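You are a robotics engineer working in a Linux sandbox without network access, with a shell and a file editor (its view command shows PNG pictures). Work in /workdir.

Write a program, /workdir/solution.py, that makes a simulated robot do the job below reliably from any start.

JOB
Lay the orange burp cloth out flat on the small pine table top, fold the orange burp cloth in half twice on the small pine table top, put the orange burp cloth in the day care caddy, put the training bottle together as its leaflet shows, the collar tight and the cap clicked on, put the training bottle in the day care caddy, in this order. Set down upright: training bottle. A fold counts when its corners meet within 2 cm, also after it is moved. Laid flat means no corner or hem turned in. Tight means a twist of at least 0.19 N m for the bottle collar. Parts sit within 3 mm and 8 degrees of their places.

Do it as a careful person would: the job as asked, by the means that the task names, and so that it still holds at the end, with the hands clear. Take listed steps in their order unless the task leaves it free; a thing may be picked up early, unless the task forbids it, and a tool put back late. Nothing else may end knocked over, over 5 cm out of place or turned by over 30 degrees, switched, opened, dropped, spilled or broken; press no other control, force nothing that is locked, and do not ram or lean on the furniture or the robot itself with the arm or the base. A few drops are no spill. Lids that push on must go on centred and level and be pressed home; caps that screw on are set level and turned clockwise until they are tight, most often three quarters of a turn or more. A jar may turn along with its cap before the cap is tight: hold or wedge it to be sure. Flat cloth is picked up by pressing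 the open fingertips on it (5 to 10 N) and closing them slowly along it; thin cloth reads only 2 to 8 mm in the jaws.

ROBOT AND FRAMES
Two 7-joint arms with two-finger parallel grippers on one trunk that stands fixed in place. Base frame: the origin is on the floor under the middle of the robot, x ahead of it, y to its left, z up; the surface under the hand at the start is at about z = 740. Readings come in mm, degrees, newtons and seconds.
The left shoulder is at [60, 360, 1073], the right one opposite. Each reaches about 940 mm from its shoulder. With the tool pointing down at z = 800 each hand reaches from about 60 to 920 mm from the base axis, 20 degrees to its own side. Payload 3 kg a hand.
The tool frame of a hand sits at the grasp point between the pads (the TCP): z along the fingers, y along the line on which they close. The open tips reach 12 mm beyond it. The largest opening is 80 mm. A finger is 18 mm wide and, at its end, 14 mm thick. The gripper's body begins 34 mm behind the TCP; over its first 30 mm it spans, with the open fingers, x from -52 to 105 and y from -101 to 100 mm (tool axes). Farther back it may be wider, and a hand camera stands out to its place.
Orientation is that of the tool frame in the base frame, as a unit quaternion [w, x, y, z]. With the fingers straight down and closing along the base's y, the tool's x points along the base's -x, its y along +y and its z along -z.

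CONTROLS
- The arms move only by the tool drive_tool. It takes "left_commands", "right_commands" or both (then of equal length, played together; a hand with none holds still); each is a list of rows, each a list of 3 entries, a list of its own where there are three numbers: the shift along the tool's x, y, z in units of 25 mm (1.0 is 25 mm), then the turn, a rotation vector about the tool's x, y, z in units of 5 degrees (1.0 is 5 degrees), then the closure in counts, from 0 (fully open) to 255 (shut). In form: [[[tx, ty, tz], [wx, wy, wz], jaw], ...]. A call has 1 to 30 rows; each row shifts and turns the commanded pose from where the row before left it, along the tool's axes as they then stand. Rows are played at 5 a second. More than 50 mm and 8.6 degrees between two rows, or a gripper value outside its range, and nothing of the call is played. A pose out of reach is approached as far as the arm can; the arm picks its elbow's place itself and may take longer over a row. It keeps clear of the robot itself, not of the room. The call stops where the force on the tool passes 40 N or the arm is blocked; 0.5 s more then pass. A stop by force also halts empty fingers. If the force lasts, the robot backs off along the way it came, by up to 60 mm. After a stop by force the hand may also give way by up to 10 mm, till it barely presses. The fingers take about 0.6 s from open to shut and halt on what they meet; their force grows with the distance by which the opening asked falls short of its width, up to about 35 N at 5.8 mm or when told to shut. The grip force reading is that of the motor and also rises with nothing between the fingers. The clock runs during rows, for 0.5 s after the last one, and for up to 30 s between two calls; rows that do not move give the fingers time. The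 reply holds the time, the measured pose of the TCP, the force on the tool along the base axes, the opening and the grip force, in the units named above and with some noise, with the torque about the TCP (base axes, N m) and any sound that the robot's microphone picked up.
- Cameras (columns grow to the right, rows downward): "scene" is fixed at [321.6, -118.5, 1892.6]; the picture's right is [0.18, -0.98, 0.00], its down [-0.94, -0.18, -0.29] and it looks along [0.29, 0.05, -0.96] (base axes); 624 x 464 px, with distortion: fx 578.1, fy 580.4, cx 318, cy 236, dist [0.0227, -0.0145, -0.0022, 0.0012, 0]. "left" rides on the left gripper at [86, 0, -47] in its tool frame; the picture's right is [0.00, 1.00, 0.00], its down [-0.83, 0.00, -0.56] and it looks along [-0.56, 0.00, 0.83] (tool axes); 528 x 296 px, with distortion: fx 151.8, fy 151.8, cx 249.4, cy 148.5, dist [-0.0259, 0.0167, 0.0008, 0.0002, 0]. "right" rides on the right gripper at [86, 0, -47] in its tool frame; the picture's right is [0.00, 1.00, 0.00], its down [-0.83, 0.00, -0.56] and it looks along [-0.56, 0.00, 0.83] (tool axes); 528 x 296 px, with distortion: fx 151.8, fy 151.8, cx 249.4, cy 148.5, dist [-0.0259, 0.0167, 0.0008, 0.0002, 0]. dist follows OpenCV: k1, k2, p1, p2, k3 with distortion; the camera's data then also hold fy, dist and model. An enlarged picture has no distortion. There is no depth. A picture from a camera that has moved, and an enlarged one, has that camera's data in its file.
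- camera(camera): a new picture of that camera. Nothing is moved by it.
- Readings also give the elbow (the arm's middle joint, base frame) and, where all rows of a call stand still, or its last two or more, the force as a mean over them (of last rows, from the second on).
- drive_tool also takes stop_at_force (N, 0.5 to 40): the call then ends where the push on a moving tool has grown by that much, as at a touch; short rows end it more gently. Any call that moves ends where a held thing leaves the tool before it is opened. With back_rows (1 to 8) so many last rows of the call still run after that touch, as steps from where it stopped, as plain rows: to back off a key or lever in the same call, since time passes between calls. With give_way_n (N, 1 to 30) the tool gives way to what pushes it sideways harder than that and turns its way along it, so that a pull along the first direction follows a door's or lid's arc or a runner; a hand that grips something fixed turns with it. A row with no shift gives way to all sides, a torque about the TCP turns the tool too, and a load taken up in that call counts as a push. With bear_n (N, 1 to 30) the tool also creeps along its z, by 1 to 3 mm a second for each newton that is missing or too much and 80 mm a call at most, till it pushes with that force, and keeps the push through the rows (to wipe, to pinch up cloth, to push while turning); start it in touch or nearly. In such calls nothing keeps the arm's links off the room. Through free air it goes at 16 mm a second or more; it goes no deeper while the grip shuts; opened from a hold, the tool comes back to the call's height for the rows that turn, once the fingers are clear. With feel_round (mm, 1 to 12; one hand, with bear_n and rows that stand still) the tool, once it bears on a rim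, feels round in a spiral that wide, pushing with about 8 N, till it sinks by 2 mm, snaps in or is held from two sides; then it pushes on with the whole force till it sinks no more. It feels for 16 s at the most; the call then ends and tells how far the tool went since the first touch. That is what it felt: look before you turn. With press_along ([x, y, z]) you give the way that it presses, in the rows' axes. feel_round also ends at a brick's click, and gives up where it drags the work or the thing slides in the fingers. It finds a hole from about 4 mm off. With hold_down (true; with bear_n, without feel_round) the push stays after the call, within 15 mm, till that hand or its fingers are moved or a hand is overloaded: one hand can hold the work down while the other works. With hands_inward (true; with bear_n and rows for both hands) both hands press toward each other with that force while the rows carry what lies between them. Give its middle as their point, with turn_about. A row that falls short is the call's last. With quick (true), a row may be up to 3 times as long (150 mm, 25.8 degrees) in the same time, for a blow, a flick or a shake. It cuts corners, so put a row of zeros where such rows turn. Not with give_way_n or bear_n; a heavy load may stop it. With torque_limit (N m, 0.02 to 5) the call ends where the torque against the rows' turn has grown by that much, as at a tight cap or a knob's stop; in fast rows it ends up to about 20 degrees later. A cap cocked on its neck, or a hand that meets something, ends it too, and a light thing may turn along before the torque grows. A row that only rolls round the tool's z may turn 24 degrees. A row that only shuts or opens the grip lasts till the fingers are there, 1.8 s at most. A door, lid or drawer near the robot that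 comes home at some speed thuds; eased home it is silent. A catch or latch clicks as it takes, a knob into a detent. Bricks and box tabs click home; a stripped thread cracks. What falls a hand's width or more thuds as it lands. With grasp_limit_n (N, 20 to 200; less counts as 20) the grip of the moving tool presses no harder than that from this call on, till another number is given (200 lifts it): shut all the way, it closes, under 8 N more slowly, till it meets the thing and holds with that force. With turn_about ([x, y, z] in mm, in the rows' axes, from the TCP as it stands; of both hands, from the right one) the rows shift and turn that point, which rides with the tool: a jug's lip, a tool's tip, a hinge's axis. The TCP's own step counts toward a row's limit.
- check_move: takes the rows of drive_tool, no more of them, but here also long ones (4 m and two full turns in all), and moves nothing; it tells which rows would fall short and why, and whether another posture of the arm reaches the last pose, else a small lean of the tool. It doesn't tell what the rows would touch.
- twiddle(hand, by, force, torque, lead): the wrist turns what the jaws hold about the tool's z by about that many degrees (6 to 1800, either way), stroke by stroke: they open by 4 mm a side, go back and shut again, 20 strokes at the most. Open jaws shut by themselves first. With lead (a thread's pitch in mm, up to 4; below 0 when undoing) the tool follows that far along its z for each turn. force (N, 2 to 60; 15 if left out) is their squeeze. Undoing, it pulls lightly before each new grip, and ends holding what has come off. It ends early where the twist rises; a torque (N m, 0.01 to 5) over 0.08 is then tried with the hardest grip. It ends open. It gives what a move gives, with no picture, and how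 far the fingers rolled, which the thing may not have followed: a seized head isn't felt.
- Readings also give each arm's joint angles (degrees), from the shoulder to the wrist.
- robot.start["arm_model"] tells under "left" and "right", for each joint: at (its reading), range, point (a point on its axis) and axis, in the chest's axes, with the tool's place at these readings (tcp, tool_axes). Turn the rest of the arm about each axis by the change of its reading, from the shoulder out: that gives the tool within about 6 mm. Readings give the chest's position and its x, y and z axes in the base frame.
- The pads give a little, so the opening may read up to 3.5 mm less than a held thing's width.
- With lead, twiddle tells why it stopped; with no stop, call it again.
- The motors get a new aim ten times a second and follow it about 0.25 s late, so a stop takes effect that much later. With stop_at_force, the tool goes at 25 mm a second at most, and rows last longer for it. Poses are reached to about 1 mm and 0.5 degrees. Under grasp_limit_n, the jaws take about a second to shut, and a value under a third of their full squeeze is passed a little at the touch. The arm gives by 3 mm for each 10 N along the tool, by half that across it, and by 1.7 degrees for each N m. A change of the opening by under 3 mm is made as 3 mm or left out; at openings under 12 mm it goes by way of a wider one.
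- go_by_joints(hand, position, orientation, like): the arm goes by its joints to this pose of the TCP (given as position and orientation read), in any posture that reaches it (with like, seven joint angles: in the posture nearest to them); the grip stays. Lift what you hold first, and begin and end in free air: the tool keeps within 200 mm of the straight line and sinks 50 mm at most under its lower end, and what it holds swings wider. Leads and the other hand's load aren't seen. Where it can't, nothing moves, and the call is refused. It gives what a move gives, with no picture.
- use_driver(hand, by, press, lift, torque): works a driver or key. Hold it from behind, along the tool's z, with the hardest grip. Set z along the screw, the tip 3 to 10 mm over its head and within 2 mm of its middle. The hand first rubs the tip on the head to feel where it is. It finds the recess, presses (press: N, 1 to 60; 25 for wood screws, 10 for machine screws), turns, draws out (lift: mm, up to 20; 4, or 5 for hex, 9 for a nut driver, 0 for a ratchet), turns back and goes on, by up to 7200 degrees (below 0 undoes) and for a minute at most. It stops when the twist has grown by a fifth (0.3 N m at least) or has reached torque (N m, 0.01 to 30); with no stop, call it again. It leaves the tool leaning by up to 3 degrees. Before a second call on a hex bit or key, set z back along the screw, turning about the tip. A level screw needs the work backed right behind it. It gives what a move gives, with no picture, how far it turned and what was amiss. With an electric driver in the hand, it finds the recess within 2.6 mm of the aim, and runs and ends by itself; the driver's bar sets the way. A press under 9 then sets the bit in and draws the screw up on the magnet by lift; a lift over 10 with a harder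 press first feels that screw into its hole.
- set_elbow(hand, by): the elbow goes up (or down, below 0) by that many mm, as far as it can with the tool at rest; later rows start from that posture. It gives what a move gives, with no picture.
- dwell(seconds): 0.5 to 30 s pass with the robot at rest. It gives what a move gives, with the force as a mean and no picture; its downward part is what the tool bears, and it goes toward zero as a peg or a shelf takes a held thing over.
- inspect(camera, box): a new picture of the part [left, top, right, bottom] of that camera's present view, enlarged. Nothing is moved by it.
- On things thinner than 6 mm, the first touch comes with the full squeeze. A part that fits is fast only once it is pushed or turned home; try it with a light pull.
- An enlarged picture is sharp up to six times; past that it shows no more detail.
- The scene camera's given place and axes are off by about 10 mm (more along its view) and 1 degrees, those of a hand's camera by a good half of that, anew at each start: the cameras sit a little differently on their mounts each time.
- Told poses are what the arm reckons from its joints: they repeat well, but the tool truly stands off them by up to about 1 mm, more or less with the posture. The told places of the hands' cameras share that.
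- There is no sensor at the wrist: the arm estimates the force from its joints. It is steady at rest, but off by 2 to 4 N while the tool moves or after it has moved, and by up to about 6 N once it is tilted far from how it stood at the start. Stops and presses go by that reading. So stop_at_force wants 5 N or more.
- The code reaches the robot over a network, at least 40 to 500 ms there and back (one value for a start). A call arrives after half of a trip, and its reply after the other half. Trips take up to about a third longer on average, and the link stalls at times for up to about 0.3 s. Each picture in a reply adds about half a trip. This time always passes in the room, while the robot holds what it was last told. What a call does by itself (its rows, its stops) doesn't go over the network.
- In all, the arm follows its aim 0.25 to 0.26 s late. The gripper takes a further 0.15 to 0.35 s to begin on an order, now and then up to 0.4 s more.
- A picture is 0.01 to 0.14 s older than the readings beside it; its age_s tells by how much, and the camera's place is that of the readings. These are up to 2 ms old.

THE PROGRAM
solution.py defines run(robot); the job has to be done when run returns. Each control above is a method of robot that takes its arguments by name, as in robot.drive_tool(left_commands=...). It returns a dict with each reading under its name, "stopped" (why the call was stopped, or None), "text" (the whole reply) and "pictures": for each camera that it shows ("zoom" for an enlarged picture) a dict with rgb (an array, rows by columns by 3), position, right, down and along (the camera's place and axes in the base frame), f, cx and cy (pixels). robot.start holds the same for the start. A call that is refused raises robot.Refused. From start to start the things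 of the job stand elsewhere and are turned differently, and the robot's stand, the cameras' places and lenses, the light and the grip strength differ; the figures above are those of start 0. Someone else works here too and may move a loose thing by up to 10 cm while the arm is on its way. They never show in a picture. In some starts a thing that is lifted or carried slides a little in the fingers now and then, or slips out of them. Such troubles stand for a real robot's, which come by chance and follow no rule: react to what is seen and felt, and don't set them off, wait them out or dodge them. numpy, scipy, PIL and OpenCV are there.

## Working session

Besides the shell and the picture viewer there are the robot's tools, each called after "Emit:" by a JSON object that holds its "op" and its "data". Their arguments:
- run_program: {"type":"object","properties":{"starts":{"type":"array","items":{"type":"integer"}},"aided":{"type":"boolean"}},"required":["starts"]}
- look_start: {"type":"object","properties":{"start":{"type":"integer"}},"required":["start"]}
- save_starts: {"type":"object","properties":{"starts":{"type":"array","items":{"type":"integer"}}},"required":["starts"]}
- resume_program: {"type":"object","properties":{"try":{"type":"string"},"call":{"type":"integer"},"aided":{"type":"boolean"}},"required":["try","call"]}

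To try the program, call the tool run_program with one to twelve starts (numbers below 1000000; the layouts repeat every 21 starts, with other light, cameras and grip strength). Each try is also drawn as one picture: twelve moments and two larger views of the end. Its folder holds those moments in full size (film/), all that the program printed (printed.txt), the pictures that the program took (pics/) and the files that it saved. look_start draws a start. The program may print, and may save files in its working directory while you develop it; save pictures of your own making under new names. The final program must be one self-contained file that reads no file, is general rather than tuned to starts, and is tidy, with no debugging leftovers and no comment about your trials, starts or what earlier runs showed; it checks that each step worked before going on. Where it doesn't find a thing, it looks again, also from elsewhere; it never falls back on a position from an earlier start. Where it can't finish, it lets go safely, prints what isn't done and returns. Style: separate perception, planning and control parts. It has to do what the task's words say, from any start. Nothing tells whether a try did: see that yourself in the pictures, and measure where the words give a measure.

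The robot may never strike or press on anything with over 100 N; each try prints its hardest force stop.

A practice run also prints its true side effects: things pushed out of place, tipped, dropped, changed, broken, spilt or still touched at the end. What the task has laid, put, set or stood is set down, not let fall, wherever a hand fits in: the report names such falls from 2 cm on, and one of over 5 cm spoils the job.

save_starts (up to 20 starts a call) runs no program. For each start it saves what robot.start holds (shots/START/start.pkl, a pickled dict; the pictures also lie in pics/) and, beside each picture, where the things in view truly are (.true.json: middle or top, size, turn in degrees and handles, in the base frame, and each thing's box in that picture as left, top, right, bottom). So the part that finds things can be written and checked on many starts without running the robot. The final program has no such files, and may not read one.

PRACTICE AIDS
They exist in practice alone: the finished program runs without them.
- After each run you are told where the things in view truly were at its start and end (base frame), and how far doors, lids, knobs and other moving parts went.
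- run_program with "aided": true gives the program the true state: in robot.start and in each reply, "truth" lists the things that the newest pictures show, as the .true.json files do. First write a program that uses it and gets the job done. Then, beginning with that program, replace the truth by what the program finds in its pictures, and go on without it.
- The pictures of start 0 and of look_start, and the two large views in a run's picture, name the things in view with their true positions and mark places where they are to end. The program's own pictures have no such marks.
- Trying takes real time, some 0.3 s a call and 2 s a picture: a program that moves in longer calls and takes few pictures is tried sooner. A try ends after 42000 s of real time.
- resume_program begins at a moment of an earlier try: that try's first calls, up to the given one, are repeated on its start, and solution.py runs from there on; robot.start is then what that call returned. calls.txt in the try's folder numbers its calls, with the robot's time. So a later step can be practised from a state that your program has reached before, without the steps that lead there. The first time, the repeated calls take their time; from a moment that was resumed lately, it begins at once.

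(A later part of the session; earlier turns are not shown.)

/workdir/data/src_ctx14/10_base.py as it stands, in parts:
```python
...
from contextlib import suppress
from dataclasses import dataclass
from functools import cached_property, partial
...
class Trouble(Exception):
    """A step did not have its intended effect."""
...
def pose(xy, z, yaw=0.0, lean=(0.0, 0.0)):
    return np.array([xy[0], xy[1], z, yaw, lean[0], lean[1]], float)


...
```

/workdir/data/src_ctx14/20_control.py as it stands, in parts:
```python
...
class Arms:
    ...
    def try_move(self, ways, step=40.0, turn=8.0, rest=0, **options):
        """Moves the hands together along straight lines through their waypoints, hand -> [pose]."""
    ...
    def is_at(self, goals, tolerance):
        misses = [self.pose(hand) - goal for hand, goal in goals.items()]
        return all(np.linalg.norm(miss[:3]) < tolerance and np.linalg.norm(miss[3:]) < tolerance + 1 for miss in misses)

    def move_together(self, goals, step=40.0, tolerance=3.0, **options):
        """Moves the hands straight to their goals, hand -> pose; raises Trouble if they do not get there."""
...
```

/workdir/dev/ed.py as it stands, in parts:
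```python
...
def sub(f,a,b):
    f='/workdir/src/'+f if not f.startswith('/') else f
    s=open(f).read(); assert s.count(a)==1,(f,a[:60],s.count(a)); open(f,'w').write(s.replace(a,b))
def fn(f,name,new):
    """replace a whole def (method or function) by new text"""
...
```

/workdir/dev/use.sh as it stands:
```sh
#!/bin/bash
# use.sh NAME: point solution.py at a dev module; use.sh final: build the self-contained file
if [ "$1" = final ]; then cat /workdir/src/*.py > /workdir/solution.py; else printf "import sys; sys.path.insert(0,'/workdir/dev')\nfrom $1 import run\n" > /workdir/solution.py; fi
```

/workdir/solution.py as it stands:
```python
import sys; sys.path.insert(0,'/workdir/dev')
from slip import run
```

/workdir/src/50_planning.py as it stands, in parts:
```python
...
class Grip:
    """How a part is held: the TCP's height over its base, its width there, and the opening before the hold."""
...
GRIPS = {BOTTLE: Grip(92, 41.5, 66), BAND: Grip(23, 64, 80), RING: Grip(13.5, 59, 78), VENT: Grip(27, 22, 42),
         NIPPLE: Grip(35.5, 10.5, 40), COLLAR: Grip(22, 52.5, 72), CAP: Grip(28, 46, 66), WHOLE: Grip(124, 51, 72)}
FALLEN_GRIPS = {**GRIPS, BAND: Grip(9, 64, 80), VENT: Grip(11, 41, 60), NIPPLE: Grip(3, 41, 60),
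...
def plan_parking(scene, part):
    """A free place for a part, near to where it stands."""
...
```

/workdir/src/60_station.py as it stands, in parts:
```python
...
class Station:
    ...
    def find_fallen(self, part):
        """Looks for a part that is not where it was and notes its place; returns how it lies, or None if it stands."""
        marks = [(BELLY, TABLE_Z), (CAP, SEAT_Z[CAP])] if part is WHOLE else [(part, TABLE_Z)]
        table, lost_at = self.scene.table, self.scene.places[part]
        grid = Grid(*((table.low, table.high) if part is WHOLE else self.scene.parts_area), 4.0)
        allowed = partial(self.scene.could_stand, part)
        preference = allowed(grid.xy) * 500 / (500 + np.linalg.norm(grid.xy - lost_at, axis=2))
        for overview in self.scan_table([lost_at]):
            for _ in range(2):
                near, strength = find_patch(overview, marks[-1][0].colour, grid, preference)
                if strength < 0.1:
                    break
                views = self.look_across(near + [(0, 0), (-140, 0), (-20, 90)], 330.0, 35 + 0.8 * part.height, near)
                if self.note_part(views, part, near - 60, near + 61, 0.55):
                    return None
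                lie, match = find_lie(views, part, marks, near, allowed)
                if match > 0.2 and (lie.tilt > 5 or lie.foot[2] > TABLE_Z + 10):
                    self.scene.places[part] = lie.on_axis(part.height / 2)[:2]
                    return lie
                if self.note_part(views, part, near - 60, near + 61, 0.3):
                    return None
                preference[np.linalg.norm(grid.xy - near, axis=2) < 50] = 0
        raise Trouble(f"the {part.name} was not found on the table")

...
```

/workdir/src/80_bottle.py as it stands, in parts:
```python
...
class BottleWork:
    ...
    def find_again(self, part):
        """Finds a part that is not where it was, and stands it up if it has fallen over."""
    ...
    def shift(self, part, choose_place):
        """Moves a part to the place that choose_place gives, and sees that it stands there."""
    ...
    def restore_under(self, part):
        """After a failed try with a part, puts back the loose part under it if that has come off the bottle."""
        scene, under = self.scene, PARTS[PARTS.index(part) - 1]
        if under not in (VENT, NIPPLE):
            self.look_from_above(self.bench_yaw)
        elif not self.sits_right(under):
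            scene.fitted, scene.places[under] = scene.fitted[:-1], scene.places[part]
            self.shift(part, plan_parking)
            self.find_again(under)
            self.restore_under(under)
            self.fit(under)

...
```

```bash
cd /workdir && grep -E "^(50[3-9]|51[0-3]) " runs/139*/calls.log | cut -c1-130; sed -n '/^498/,$p' runs/139*/steps.log | cut -c1-170 | head -14; echo; sed -n '/^318/,$p' runs/138*/steps.log | cut -c1-190 | grep -v find_handles| head -32; grep "40 N" runs/138*/calls.log | cut -c1-150;  sed -n '/^135/,/^172/p' runs/138*/steps.log | cut -c1-190 | grep -v find_handles | head -24
```

```text
503 1293.9 drive_tool {'stop_at_force': 9.0} l[4] [508.8, 19.2, 775.0] F[0.1, 1.3, 0.6] Tz0.03 w39.9 g0.1 E[288, 269, 1287] ["left
504 1296.4 drive_tool {'grasp_limit_n': 20} l[3] [508.7, 19.2, 775.1] F[0.4, 1.6, 0.7] Tz0.02 w10.6 g15.9 E[288, 269, 1287] ["left
505 1297.7 drive_tool  l[3] [508.8, 18.5, 789.5] F[-0.2, 1.6, -0.8] Tz-0.22 w10.6 g16.5 E[280, 271, 1296] ["left joints allow a tu
506 1299.0 drive_tool  l[3] [532.2, 34.9, 789.6] F[0.1, 0.7, 0.5] Tz-0.07 w10.6 g16.1 E[289, 282, 1292] ["left joints allow a turn
507 1301.5 drive_tool  l[9] [533.4, 35.2, 910.9] F[-0.3, 1.4, -1.3] Tz-0.3 w10.6 g16.0 E[228, 305, 1347] ["left joints allow a tur
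508 1304.9 drive_tool  l[10] [662.1, 38.7, 912.0] F[-0.8, 2.0, -0.3] Tz-0.08 w10.6 g15.4 E[303, 302, 1282] ["left joints allow a t
509 1306.5 drive_tool  l[1] [663.0, 39.1, 912.3] F[-0.4, 1.2, -0.6] Tz0.04 w10.6 g16.2 E[303, 302, 1282] ["left joints allow a tur
510 None inspect {'camera': 'left', 'box': [99, 72, 441, 264]} 
511 1309.0 drive_tool  l[3] [662.6, 40.0, 890.7] F[-0.4, 2.1, 0.9] Tz0.0 w10.6 g16.5 E[310, 301, 1274] ["left joints allow a turn 
512 1310.5 drive_tool  l[1] [663.5, 39.0, 892.3] F[-1.1, 1.6, -0.3] Tz-0.12 w10.6 g16.6 E[310, 300, 1273] ["left joints allow a tu
513 1311.5 drive_tool  l[1] [662.1, 39.8, 890.9] F[-0.3, 0.1, 0.2] Tz-0.04 w10.6 g16.1 E[309, 300, 1275] ["left joints allow a tur
498 find_upright ((name band 744.00) (handle ring 818.00)) [643.1  19.7] [684.1  60.7] -> ([662.6  39.5] 0.44) (err [0.6 1.5] tz 745.00 tilt 0)
498 find_handles [662.6  39.5] 818.00 -> 124.00 (-56.00 (740.00 764.00))
498 look_from_above -72.97 ->
498 find_upright ((air vent 828.00)) [650.6  27.5] [675.6  52.5] -> ([662.6  39.7] 0.78) (err [0.6 0.7] tz 828.00 tilt 0)
498 sits_right air vent -> True
498 restore_under nipple -> None
501 find_upright ((nipple 740.00)) [488.8  -1.1] [529.8  39.9] -> ([508.8  18.6] 0.77) (err [-0.2  0.6] tz 740.00 tilt 0)
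501 hover_over left nipple (0) -> [508.8  18.6 775.5 -52.2   0.   -0. ]
505 take left nipple (0) -> [508.8  18.6 775.5 -52.2   0.   -0. ]
505 plan_low_carry left [508.8  18.5 789.5 -52.2  -0.3  -0.3] [662.6  39.5 911.5 -73.    0.    0. ] nipple -> ([532.6  35.2 789.5 -55.7  -0.2  -0.2])
510 find_upright ((name band 744.00) (handle ring 818.00)) [642.6  19.5] [683.6  60.5] -> ([662.9  39.2] 0.44) (err [0.9 1.2] tz 745.00 tilt 0)
510 find_handles [662.9  39.2] 818.00 -> 124.00 (-56.00 (740.00 764.00))
510 find_upright ((nipple 876.80)) [639.   15.1] [688.   64.1] 2.00 -> ([663.2  37.1] 0.69) (err [0.2 0.1] tz 877.00 tilt 1)
510 offset_in_hand nipple -> 2.02

318 leave left collar -> None
318 set_down collar [645.1  70. ] 0.00 0.00 -> None
318 put_aside collar [645.1  70. ] 0.00 -> None
318 take_back collar 0.00 -> True
322 find_upright ((name band 744.00) (handle ring 818.00)) [517.4 -21.1] [558.4  19.9] -> ([526.6  -0.6] 0.43) (err [-0.4  0.4] tz 745.00 tilt 0)
322 look_from_above -82.10 ->
330 find_patch -> ([630.1  83.3] 0.61)
340 find_upright (. . .) ((collar 740.00)) [570.1  23.3] [691.1 144.3] -> ([641.8  73.1] 0.41) (err [ 0.8 -2.9] tz 736.00 tilt 28)
340 find_lie (. . .) collar ((collar 740.00)) [630.1  83.3] -> (Lie[636.3  77.8 753.1] t30 b335 0.75) (mid [641.8  75.2 763.4] true {'centre': [641.0, 76.0, 763.0], 'tilt': 28})
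345 can_follow left 16 True
352 stand_up collar Lie[636.3  77.8 753.1] t30 b335 -> True
358 find_patch -> ([646.1  87.3] 0.41)
368 find_upright (. . .) ((collar 740.00)) [586.1  27.3] [707.1 148.3] -> ([635.8  81.8] 0.76) (err [ 0.8 -1.2] tz 740.00 tilt 0)
368 find_again collar -> None
368 recover collar -> False
372 find_upright ((name band 744.00) (handle ring 818.00)) [506.6 -20.6] [547.6  20.4] -> ([526.9  -0.9] 0.43) (err [-0.1  0.1] tz 745.00 tilt 0)
372 look_from_above -82.69 ->
372 find_upright ((nipple 840.00)) [514.9 -12.9] [539.9  12.1] -> ([519.1 -17.6] 0.01) (err [-114.9  -99.6] tz 740.00 tilt 0)
372 sits_right nipple -> False
372 is_beside_bottle collar -> False
372 ! make_room collar the collar cannot be reached
372 ! hover_over left collar (0 7 -7 14 -14 20 -20 27 34 41) the collar cannot be reached
372 ! take left collar the collar cannot be reached
372 ! shift collar the collar cannot be reached
372 ! restore_under collar the collar cannot be reached
372 ! fit collar the collar cannot be reached
372 ! assemble the collar cannot be reached
268 848.4 drive_tool {'grasp_limit_n': 20} l[3] [636.4, 176.3, 775.4] F[-1.5, -0.8, 7.6] Tz-0.01 w10.3 g19.6 E[314, 320, 1273] ["left joints allow a t
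340 None inspect {'camera': 'left', 'box': [211, 129, 304, 181]} 
135 ! put_on_seat air vent test
138 leave left air vent -> None
144 find_patch -> ([622.1  99.3] 0.56)
154 find_upright (. . .) ((air vent 740.00)) [562.1  39.3] [683.1 160.3] -> ([627.6  98.1] 0.60) (err [ 2.6 -1.9] tz 728.00 tilt 141)
154 find_again air vent -> None
154 recover air vent -> False
158 find_upright ((name band 744.00) (handle ring 818.00)) [514.6 -20.9] [555.6  20.1] -> ([534.1  -0.9] 0.44) (err [0.1 0.1] tz 745.00 tilt 0)
158 look_from_above -82.24 ->
158 restore_under air vent -> None
161 find_upright ((air vent 740.00)) [607.6  78.1] [648.6 119.1] -> ([624.6  97.1] 0.46) (err [-0.4 -2.9] tz 728.00 tilt 141)
161 hover_over left air vent (0) -> [ 624.6   97.1  767.  -139.8   -0.    -0. ]
165 take left air vent (0) -> [ 624.6   97.1  767.  -139.8   -0.    -0. ]
165 plan_low_carry left [ 626.2   95.7  782.2 -139.9   -0.2    0.3] [534.1  -0.9 891.  -82.3   0.    0. ] air vent -> ([ 607.8   76.4  782.2 -128.3   -0.2    0.2])
171 find_upright ((name band 744.00) (handle ring 818.00)) [514.1 -20.9] [555.1  20.1] -> ([534.1  -1.1] 0.45) (err [ 0.1 -0.1] tz 745.00 tilt 0)
171 find_upright ((air vent 863.50)) [510.4 -24.7] [559.4  24.3] 2.00 -> ([526.1  17.6] 0.26) (err [-8.9  3.6] tz 840.00 tilt 95)
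171 ! offset_in_hand air vent the air vent slipped out of the hand
171 ! bring_over_bottle air vent -82.27 the air vent slipped out of the hand
171 ! put_on_seat air vent the air vent slipped out of the hand
174 leave left air vent -> None
178 find_upright ((name band 744.00) (handle ring 818.00)) [514.1 -21.1] [555.1  19.9] -> ([534.4  -0.9] 0.44) (err [0.4 0.1] tz 745.00 tilt 0)
178 look_from_above -90.00 ->
179 reach_around_bottle 852.00 0.00 -> [534.   -0.6 851.4 -89.7   0.2   0. ]
183 plan_parking air vent -> [635.1  70. ]
192 leave left air vent -> None
```

```bash
cd /workdir && grep -h "find_upright (. . .)" runs/1[1-3]*/steps.log | sed -E 's/.*\(\(([a-z ]+) [0-9.]+\).*\] (-?[0-9.]+)\) \(err.*tilt ([0-9]+).*/\1 \3 \2/' | awk '{t=$(NF-1); s=$NF; n=$1; if(t<5) u[n]=u[n]" "s; else l[n]=l[n]" "s} END{for(n in u) print n,"UP",u[n]; for(n in l) print n,"LIE",l[n]}' | cut -c1-250; grep -n "tolerance" src/*.py | cut -c1-150
```

```text
cap UP  0.47 0.47 0.55
air UP  0.85 0.80 0.87 0.87 0.84 0.87 0.88 0.87 0.88
nipple UP  0.79 0.81 0.70
name UP  0.21 0.21 0.00 0.00 0.00 0.00 0.00 0.00 0.00 0.00 0.05 0.05 0.00 0.00 0.88 0.82 0.88 0.81 0.86 0.74 0.89
handle UP  0.82 0.82 0.77 0.78 0.75 0.73 0.75 0.81 0.74
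bottle UP  0.75 0.02 0.02 0.02 0.02 0.03 0.03 0.02 0.02 0.76 0.77
collar UP  0.80 0.70 0.67 0.76
air LIE  0.12 0.60
cap LIE  0.38 0.06 0.06 0.09 0.09 0.34 0.31
nipple LIE  0.24 0.29 0.22 0.22 0.31
name LIE  0.06 0.06 0.06 0.06 0.06 0.06 0.00 0.05 0.05 0.00 0.06 0.85 0.18 0.18 0.10 0.10 0.17 0.84
bottle LIE  0.04 0.17
collar LIE  0.18 0.09 0.41
src/20_control.py:71:    def is_at(self, goals, tolerance):
src/20_control.py:73:        return all(np.linalg.norm(miss[:3]) < tolerance and np.linalg.norm(miss[3:]) < tolerance + 1 for miss in misses)
src/20_control.py:75:    def move_together(self, goals, step=40.0, tolerance=3.0, **options):
src/20_control.py:79:            if self.is_at(goals, tolerance):
src/80_bottle.py:48:            self.arms.move(hand, shifted(grasp, dz=above), step=25.0, tolerance=1.5)
src/80_bottle.py:211:            self.arms.move(LEFT, pose(over[:2] + radius * heading(angle), start_z, over[3]), step=8.0, tolerance=1.0)
src/80_bottle.py:345:            self.arms.move(LEFT, pose(place, 884.0, yaw), step=20.0, tolerance=1.5)
```

```bash
cd /workdir/dev && python - <<'E'
from ed import *
B='80_bottle.py'
sub('60_station.py','near + 61, 0.55)','near + 61, 0.65)')
sub('50_planning.py','Grip(35.5, 10.5, 40)','Grip(36.3, 10.5, 40)')
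fn('20_control.py','move_together','''    def move_together(self, goals, step=40.0, tolerance=3.0, **options):
        """Moves the hands straight to their goals, hand -> pose; raises Trouble if they stay well short of them."""
        for share in (1.0, 0.8, 0.6):
            ways = {hand: [self.pose(hand) + share * (goal - self.pose(hand))] for hand, goal in goals.items()}
            stopped = self.try_move(ways if self.is_at(goals, 5.0) else {h: [g] for h, g in goals.items()}, step, **options)
            if self.is_at(goals, tolerance) or stopped and "reach" not in stopped:
                break
        if not self.is_at(goals, 4.0):
            raise Trouble(f"a hand did not get where it was sent ({stopped or 'out of reach'})")
''')
fn('20_control.py','move_together','''    def move_together(self, goals, step=40.0, tolerance=3.0, **options):
        """Moves the hands straight to their goals, hand -> pose; raises Trouble if they stay well short of them."""
        for attempt in range(3):
            damping = 0.4 if attempt and self.is_at(goals, 4.0) else 0.0
            ways = {hand: [goal + damping * (self.pose(hand) - goal)] for hand, goal in goals.items()}
            stopped = self.try_move(ways, step, **options)
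            if self.is_at(goals, tolerance) or (stopped and "reach" not in stopped):
                break
        if not self.is_at(goals, 4.0):
            raise Trouble(f"a hand did not get where it was sent ({stopped or 'out of reach'})")
''')
sub(B,'''            scene.fitted, scene.places[under] = scene.fitted[:-1], scene.places[part]
            self.shift(part, plan_parking)
            self.find_again(under)
''','''            scene.fitted, both_at = scene.fitted[:-1], scene.places[part]
            elsewhere = plan_parking(replace(scene, places={**scene.places, under: both_at}), part)
            self.shift(part, lambda *_: elsewhere)
            scene.places[under] = both_at
            self.find_again(under)
''')
sub('10_base.py','import dataclass','import dataclass, replace')
E
cd ..; python dev/q.py 131_start258 packed "drop_each([None,None,None,None,14,12],0)"  131_start259 packed "drop_each([None,None,50,6,8,50],2)"; dev/use.sh slip
```

```text
(no output)
```

Emit:
{"op": "resume_program", "data": {"try": "131_start258", "call": 278, "aided": true}}

```text
start 258: the program ran to its end; ended at 958 s after 313 calls; force stops 0; side effects: none; picture: runs/140_start258/film.png
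truly, at the start (base frame, mm): orange burp cloth middle [548.0, -111.0, 751.0], its own corners [[453.0, -210.0, 741.0], [689.0, -277.0, 746.0], [645.0, -9.0, 741.0], [406.0, 54.0, 742.0]], 60% lying open; small pine table top top [710.0, -82.0, 740.0], turned 90.0 degrees; day caddy top [570.0, -395.0, 744.0], turned -90.0 degrees; training bottle middle [638.0, 298.0, 789.0], turned 152.0 degrees; name band middle [759.0, 211.0, 749.0], turned 62.0 degrees; handle ring middle [455.0, 172.0, 757.0], turned 56.0 degrees; air vent middle [477.0, 317.0, 751.0], turned 66.0 degrees; bottle nipple middle [637.0, 177.0, 758.0], turned 46.0 degrees; bottle collar middle [741.0, 377.0, 752.0], turned 99.0 degrees; travel cap middle [741.0, 84.0, 761.0], turned -97.0 degrees; day care caddy middle [570.0, -395.0, 770.0], turned -90.0 degrees; bottle leaflet middle [943.0, 0.0, 873.0], turned -88.0 degrees; lemon bar middle [500.0, 483.0, 754.0], turned -89.0 degrees
truly, at the end (base frame, mm): orange burp cloth middle [584.0, -396.0, 747.0], its own corners [[494.0, -335.0, 745.0], [492.0, -338.0, 745.0], [502.0, -333.0, 748.0], [486.0, -333.0, 746.0]], 27% lying open; small pine table top top [710.0, -82.0, 740.0], turned 90.0 degrees; day caddy top [570.0, -395.0, 744.0], turned -90.0 degrees; training bottle middle [540.0, 0.0, 789.0], turned 112.0 degrees; name band middle [540.0, 0.0, 754.0], turned -3.0 degrees; handle ring middle [540.0, 0.0, 835.0], turned 55.0 degrees; bottle collar middle [540.0, 0.0, 838.0], turned 164.0 degrees; travel cap middle [540.0, 0.0, 865.0], turned -59.0 degrees; day care caddy middle [570.0, -395.0, 770.0], turned -90.0 degrees; bottle leaflet middle [943.0, 0.0, 873.0], turned -88.0 degrees
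```

Emit:
{"op": "resume_program", "data": {"try": "131_start259", "call": 295, "aided": true}}

```text
start 259: the program ran to its end; ended at 1246 s after 463 calls; force stops 0; side effects: none; picture: runs/141_start259/film.png
truly, at the start (base frame, mm): orange burp cloth middle [543.0, -96.0, 751.0], its own corners [[462.0, -207.0, 741.0], [704.0, -242.0, 746.0], [626.0, 17.0, 741.0], [382.0, 50.0, 742.0]], 60% lying open; small pine table top top [710.0, -82.0, 740.0], turned 90.0 degrees; day caddy top [570.0, -395.0, 744.0], turned -90.0 degrees; training bottle middle [619.0, 233.0, 789.0], turned -97.0 degrees; name band middle [771.0, 39.0, 749.0], turned 101.0 degrees; handle ring middle [464.0, 280.0, 757.0], turned 34.0 degrees; air vent middle [587.0, 312.0, 751.0], turned -27.0 degrees; bottle nipple middle [442.0, 156.0, 758.0], turned -13.0 degrees; bottle collar middle [780.0, 288.0, 752.0], turned -25.0 degrees; travel cap middle [682.0, 316.0, 761.0], turned 10.0 degrees; lemon bar middle [500.0, 483.0, 754.0], turned -89.0 degrees; chocolate chip blondie middle [610.0, 483.0, 754.0], turned -93.0 degrees; small baking sheet middle [555.0, 520.0, 746.0], turned -90.0 degrees; fudge brownie middle [500.0, 558.0, 754.0], turned -87.0 degrees; raspberry bar middle [610.0, 558.0, 754.0], turned -91.0 degrees; day care caddy middle [570.0, -395.0, 770.0], turned -90.0 degrees
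truly, at the end (base frame, mm): orange burp cloth middle [584.0, -393.0, 747.0], its own corners [[494.0, -331.0, 746.0], [494.0, -332.0, 745.0], [500.0, -335.0, 749.0], [485.0, -333.0, 745.0]], 27% lying open; small pine table top top [710.0, -82.0, 740.0], turned 90.0 degrees; day caddy top [570.0, -395.0, 744.0], turned -90.0 degrees; training bottle middle [539.0, -4.0, 789.0], turned -143.0 degrees; name band middle [538.0, -4.0, 754.0], turned 8.0 degrees; handle ring middle [539.0, -4.0, 835.0], turned 53.0 degrees; bottle nipple middle [538.0, -4.0, 859.0], turned -115.0 degrees; bottle collar middle [539.0, -4.0, 838.0], turned 151.0 degrees; travel cap middle [539.0, -4.0, 865.0], turned -152.0 degrees; day care caddy middle [570.0, -395.0, 770.0], turned -90.0 degrees; bottle leaflet middle [941.0, -113.0, 873.0], turned -92.0 degrees
```

```bash
cd /workdir && grep -E "^14[01]" dev/results.txt; grep -hE "make_room|take_back|stand_up|bring_into|restore_|! " runs/14[01]*/steps.log | cut -c1-160
```

```text
140 collar off 14 -> [ 1.5  6.9 26.5] tilt 33
140 cap off 12 -> [ 5.2 12.4  1.5] tilt 21
140 assembled [([540.0, 0.0, 789.0], 0), ([540.0, 0.0, 754.0], 0), ([540.0, 0.0, 835.0], 0), ([540.0, 0.0, 839.0], 0), ([540.0, 0.0, 859.0], 0), ([540.0, 0.0, 838.0], 0), ([540.0, 0.0, 865.0], 0)]
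141 air vent off 50 -> [ 90.8  84.  -88. ] tilt 0
141 nipple off 6 -> [  66.5  163.9 -106.5] tilt 116
141 collar off 8 -> [-2.   4.9 11.5] tilt 25
141 cap off 50 -> [  78.5  106.  -101.5] tilt 104
141 assembled [([539.0, -4.0, 789.0], 0), ([538.0, -4.0, 754.0], 0), ([539.0, -4.0, 835.0], 0), ([539.0, -4.0, 839.0], 0), ([538.0, -4.0, 859.0], 0), ([539.0, -4.0, 838.0], 0), ([539.0, -4.0, 865.0], 0)]
120 ! put_on_seat collar test
142 take_back collar 0.00 -> True
168 restore_under collar -> None
237 ! put_on_seat cap test
259 take_back cap 0.00 -> True
285 restore_under cap -> None
89 ! put_on_seat air vent test
113 restore_under air vent -> None
147 ! put_on_seat nipple test
167 take_back nipple 0.00 -> False
199 stand_up nipple Lie[595.9 149.3 759.6] t115 b65 -> True
220 restore_under nipple -> None
255 ! put_on_seat collar test
277 take_back collar 0.00 -> True
302 restore_under collar -> None
378 ! put_on_seat cap test
413 stand_up cap Lie[659.1 180.1 767.1] t100 b185 -> True
432 restore_under cap -> None
```

```bash
cd /workdir/dev && timeout 500 python t_plan.py 2>&1 | tail -3 | cut -c1-200; cd ..; awk 'length>120{print FILENAME": "FNR}' src/*.py; dev/use.sh whole
```

```text
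19 [710 -82] bottle p0 r63/65 ring p0 r54/48 band p0 r27/30 first [(2, 64)] in 28,90,16/28,-90,0 in 28,90,16/28,-90,0/28,90,16/28,-90,0 lean0/16 bottle p0 r65/99 bench[535.   0.] pack p0 99
20 [ 660 -132] bottle p0 r60/68 first [(2, 144)] in 28,90,16/28,-90,0 in 28,90,16/28,-90,0/28,45,16/28,-90,0 lean0/16 bottle p0 r67/93 bench[485.   0.] pack p0 99
bad 0
```

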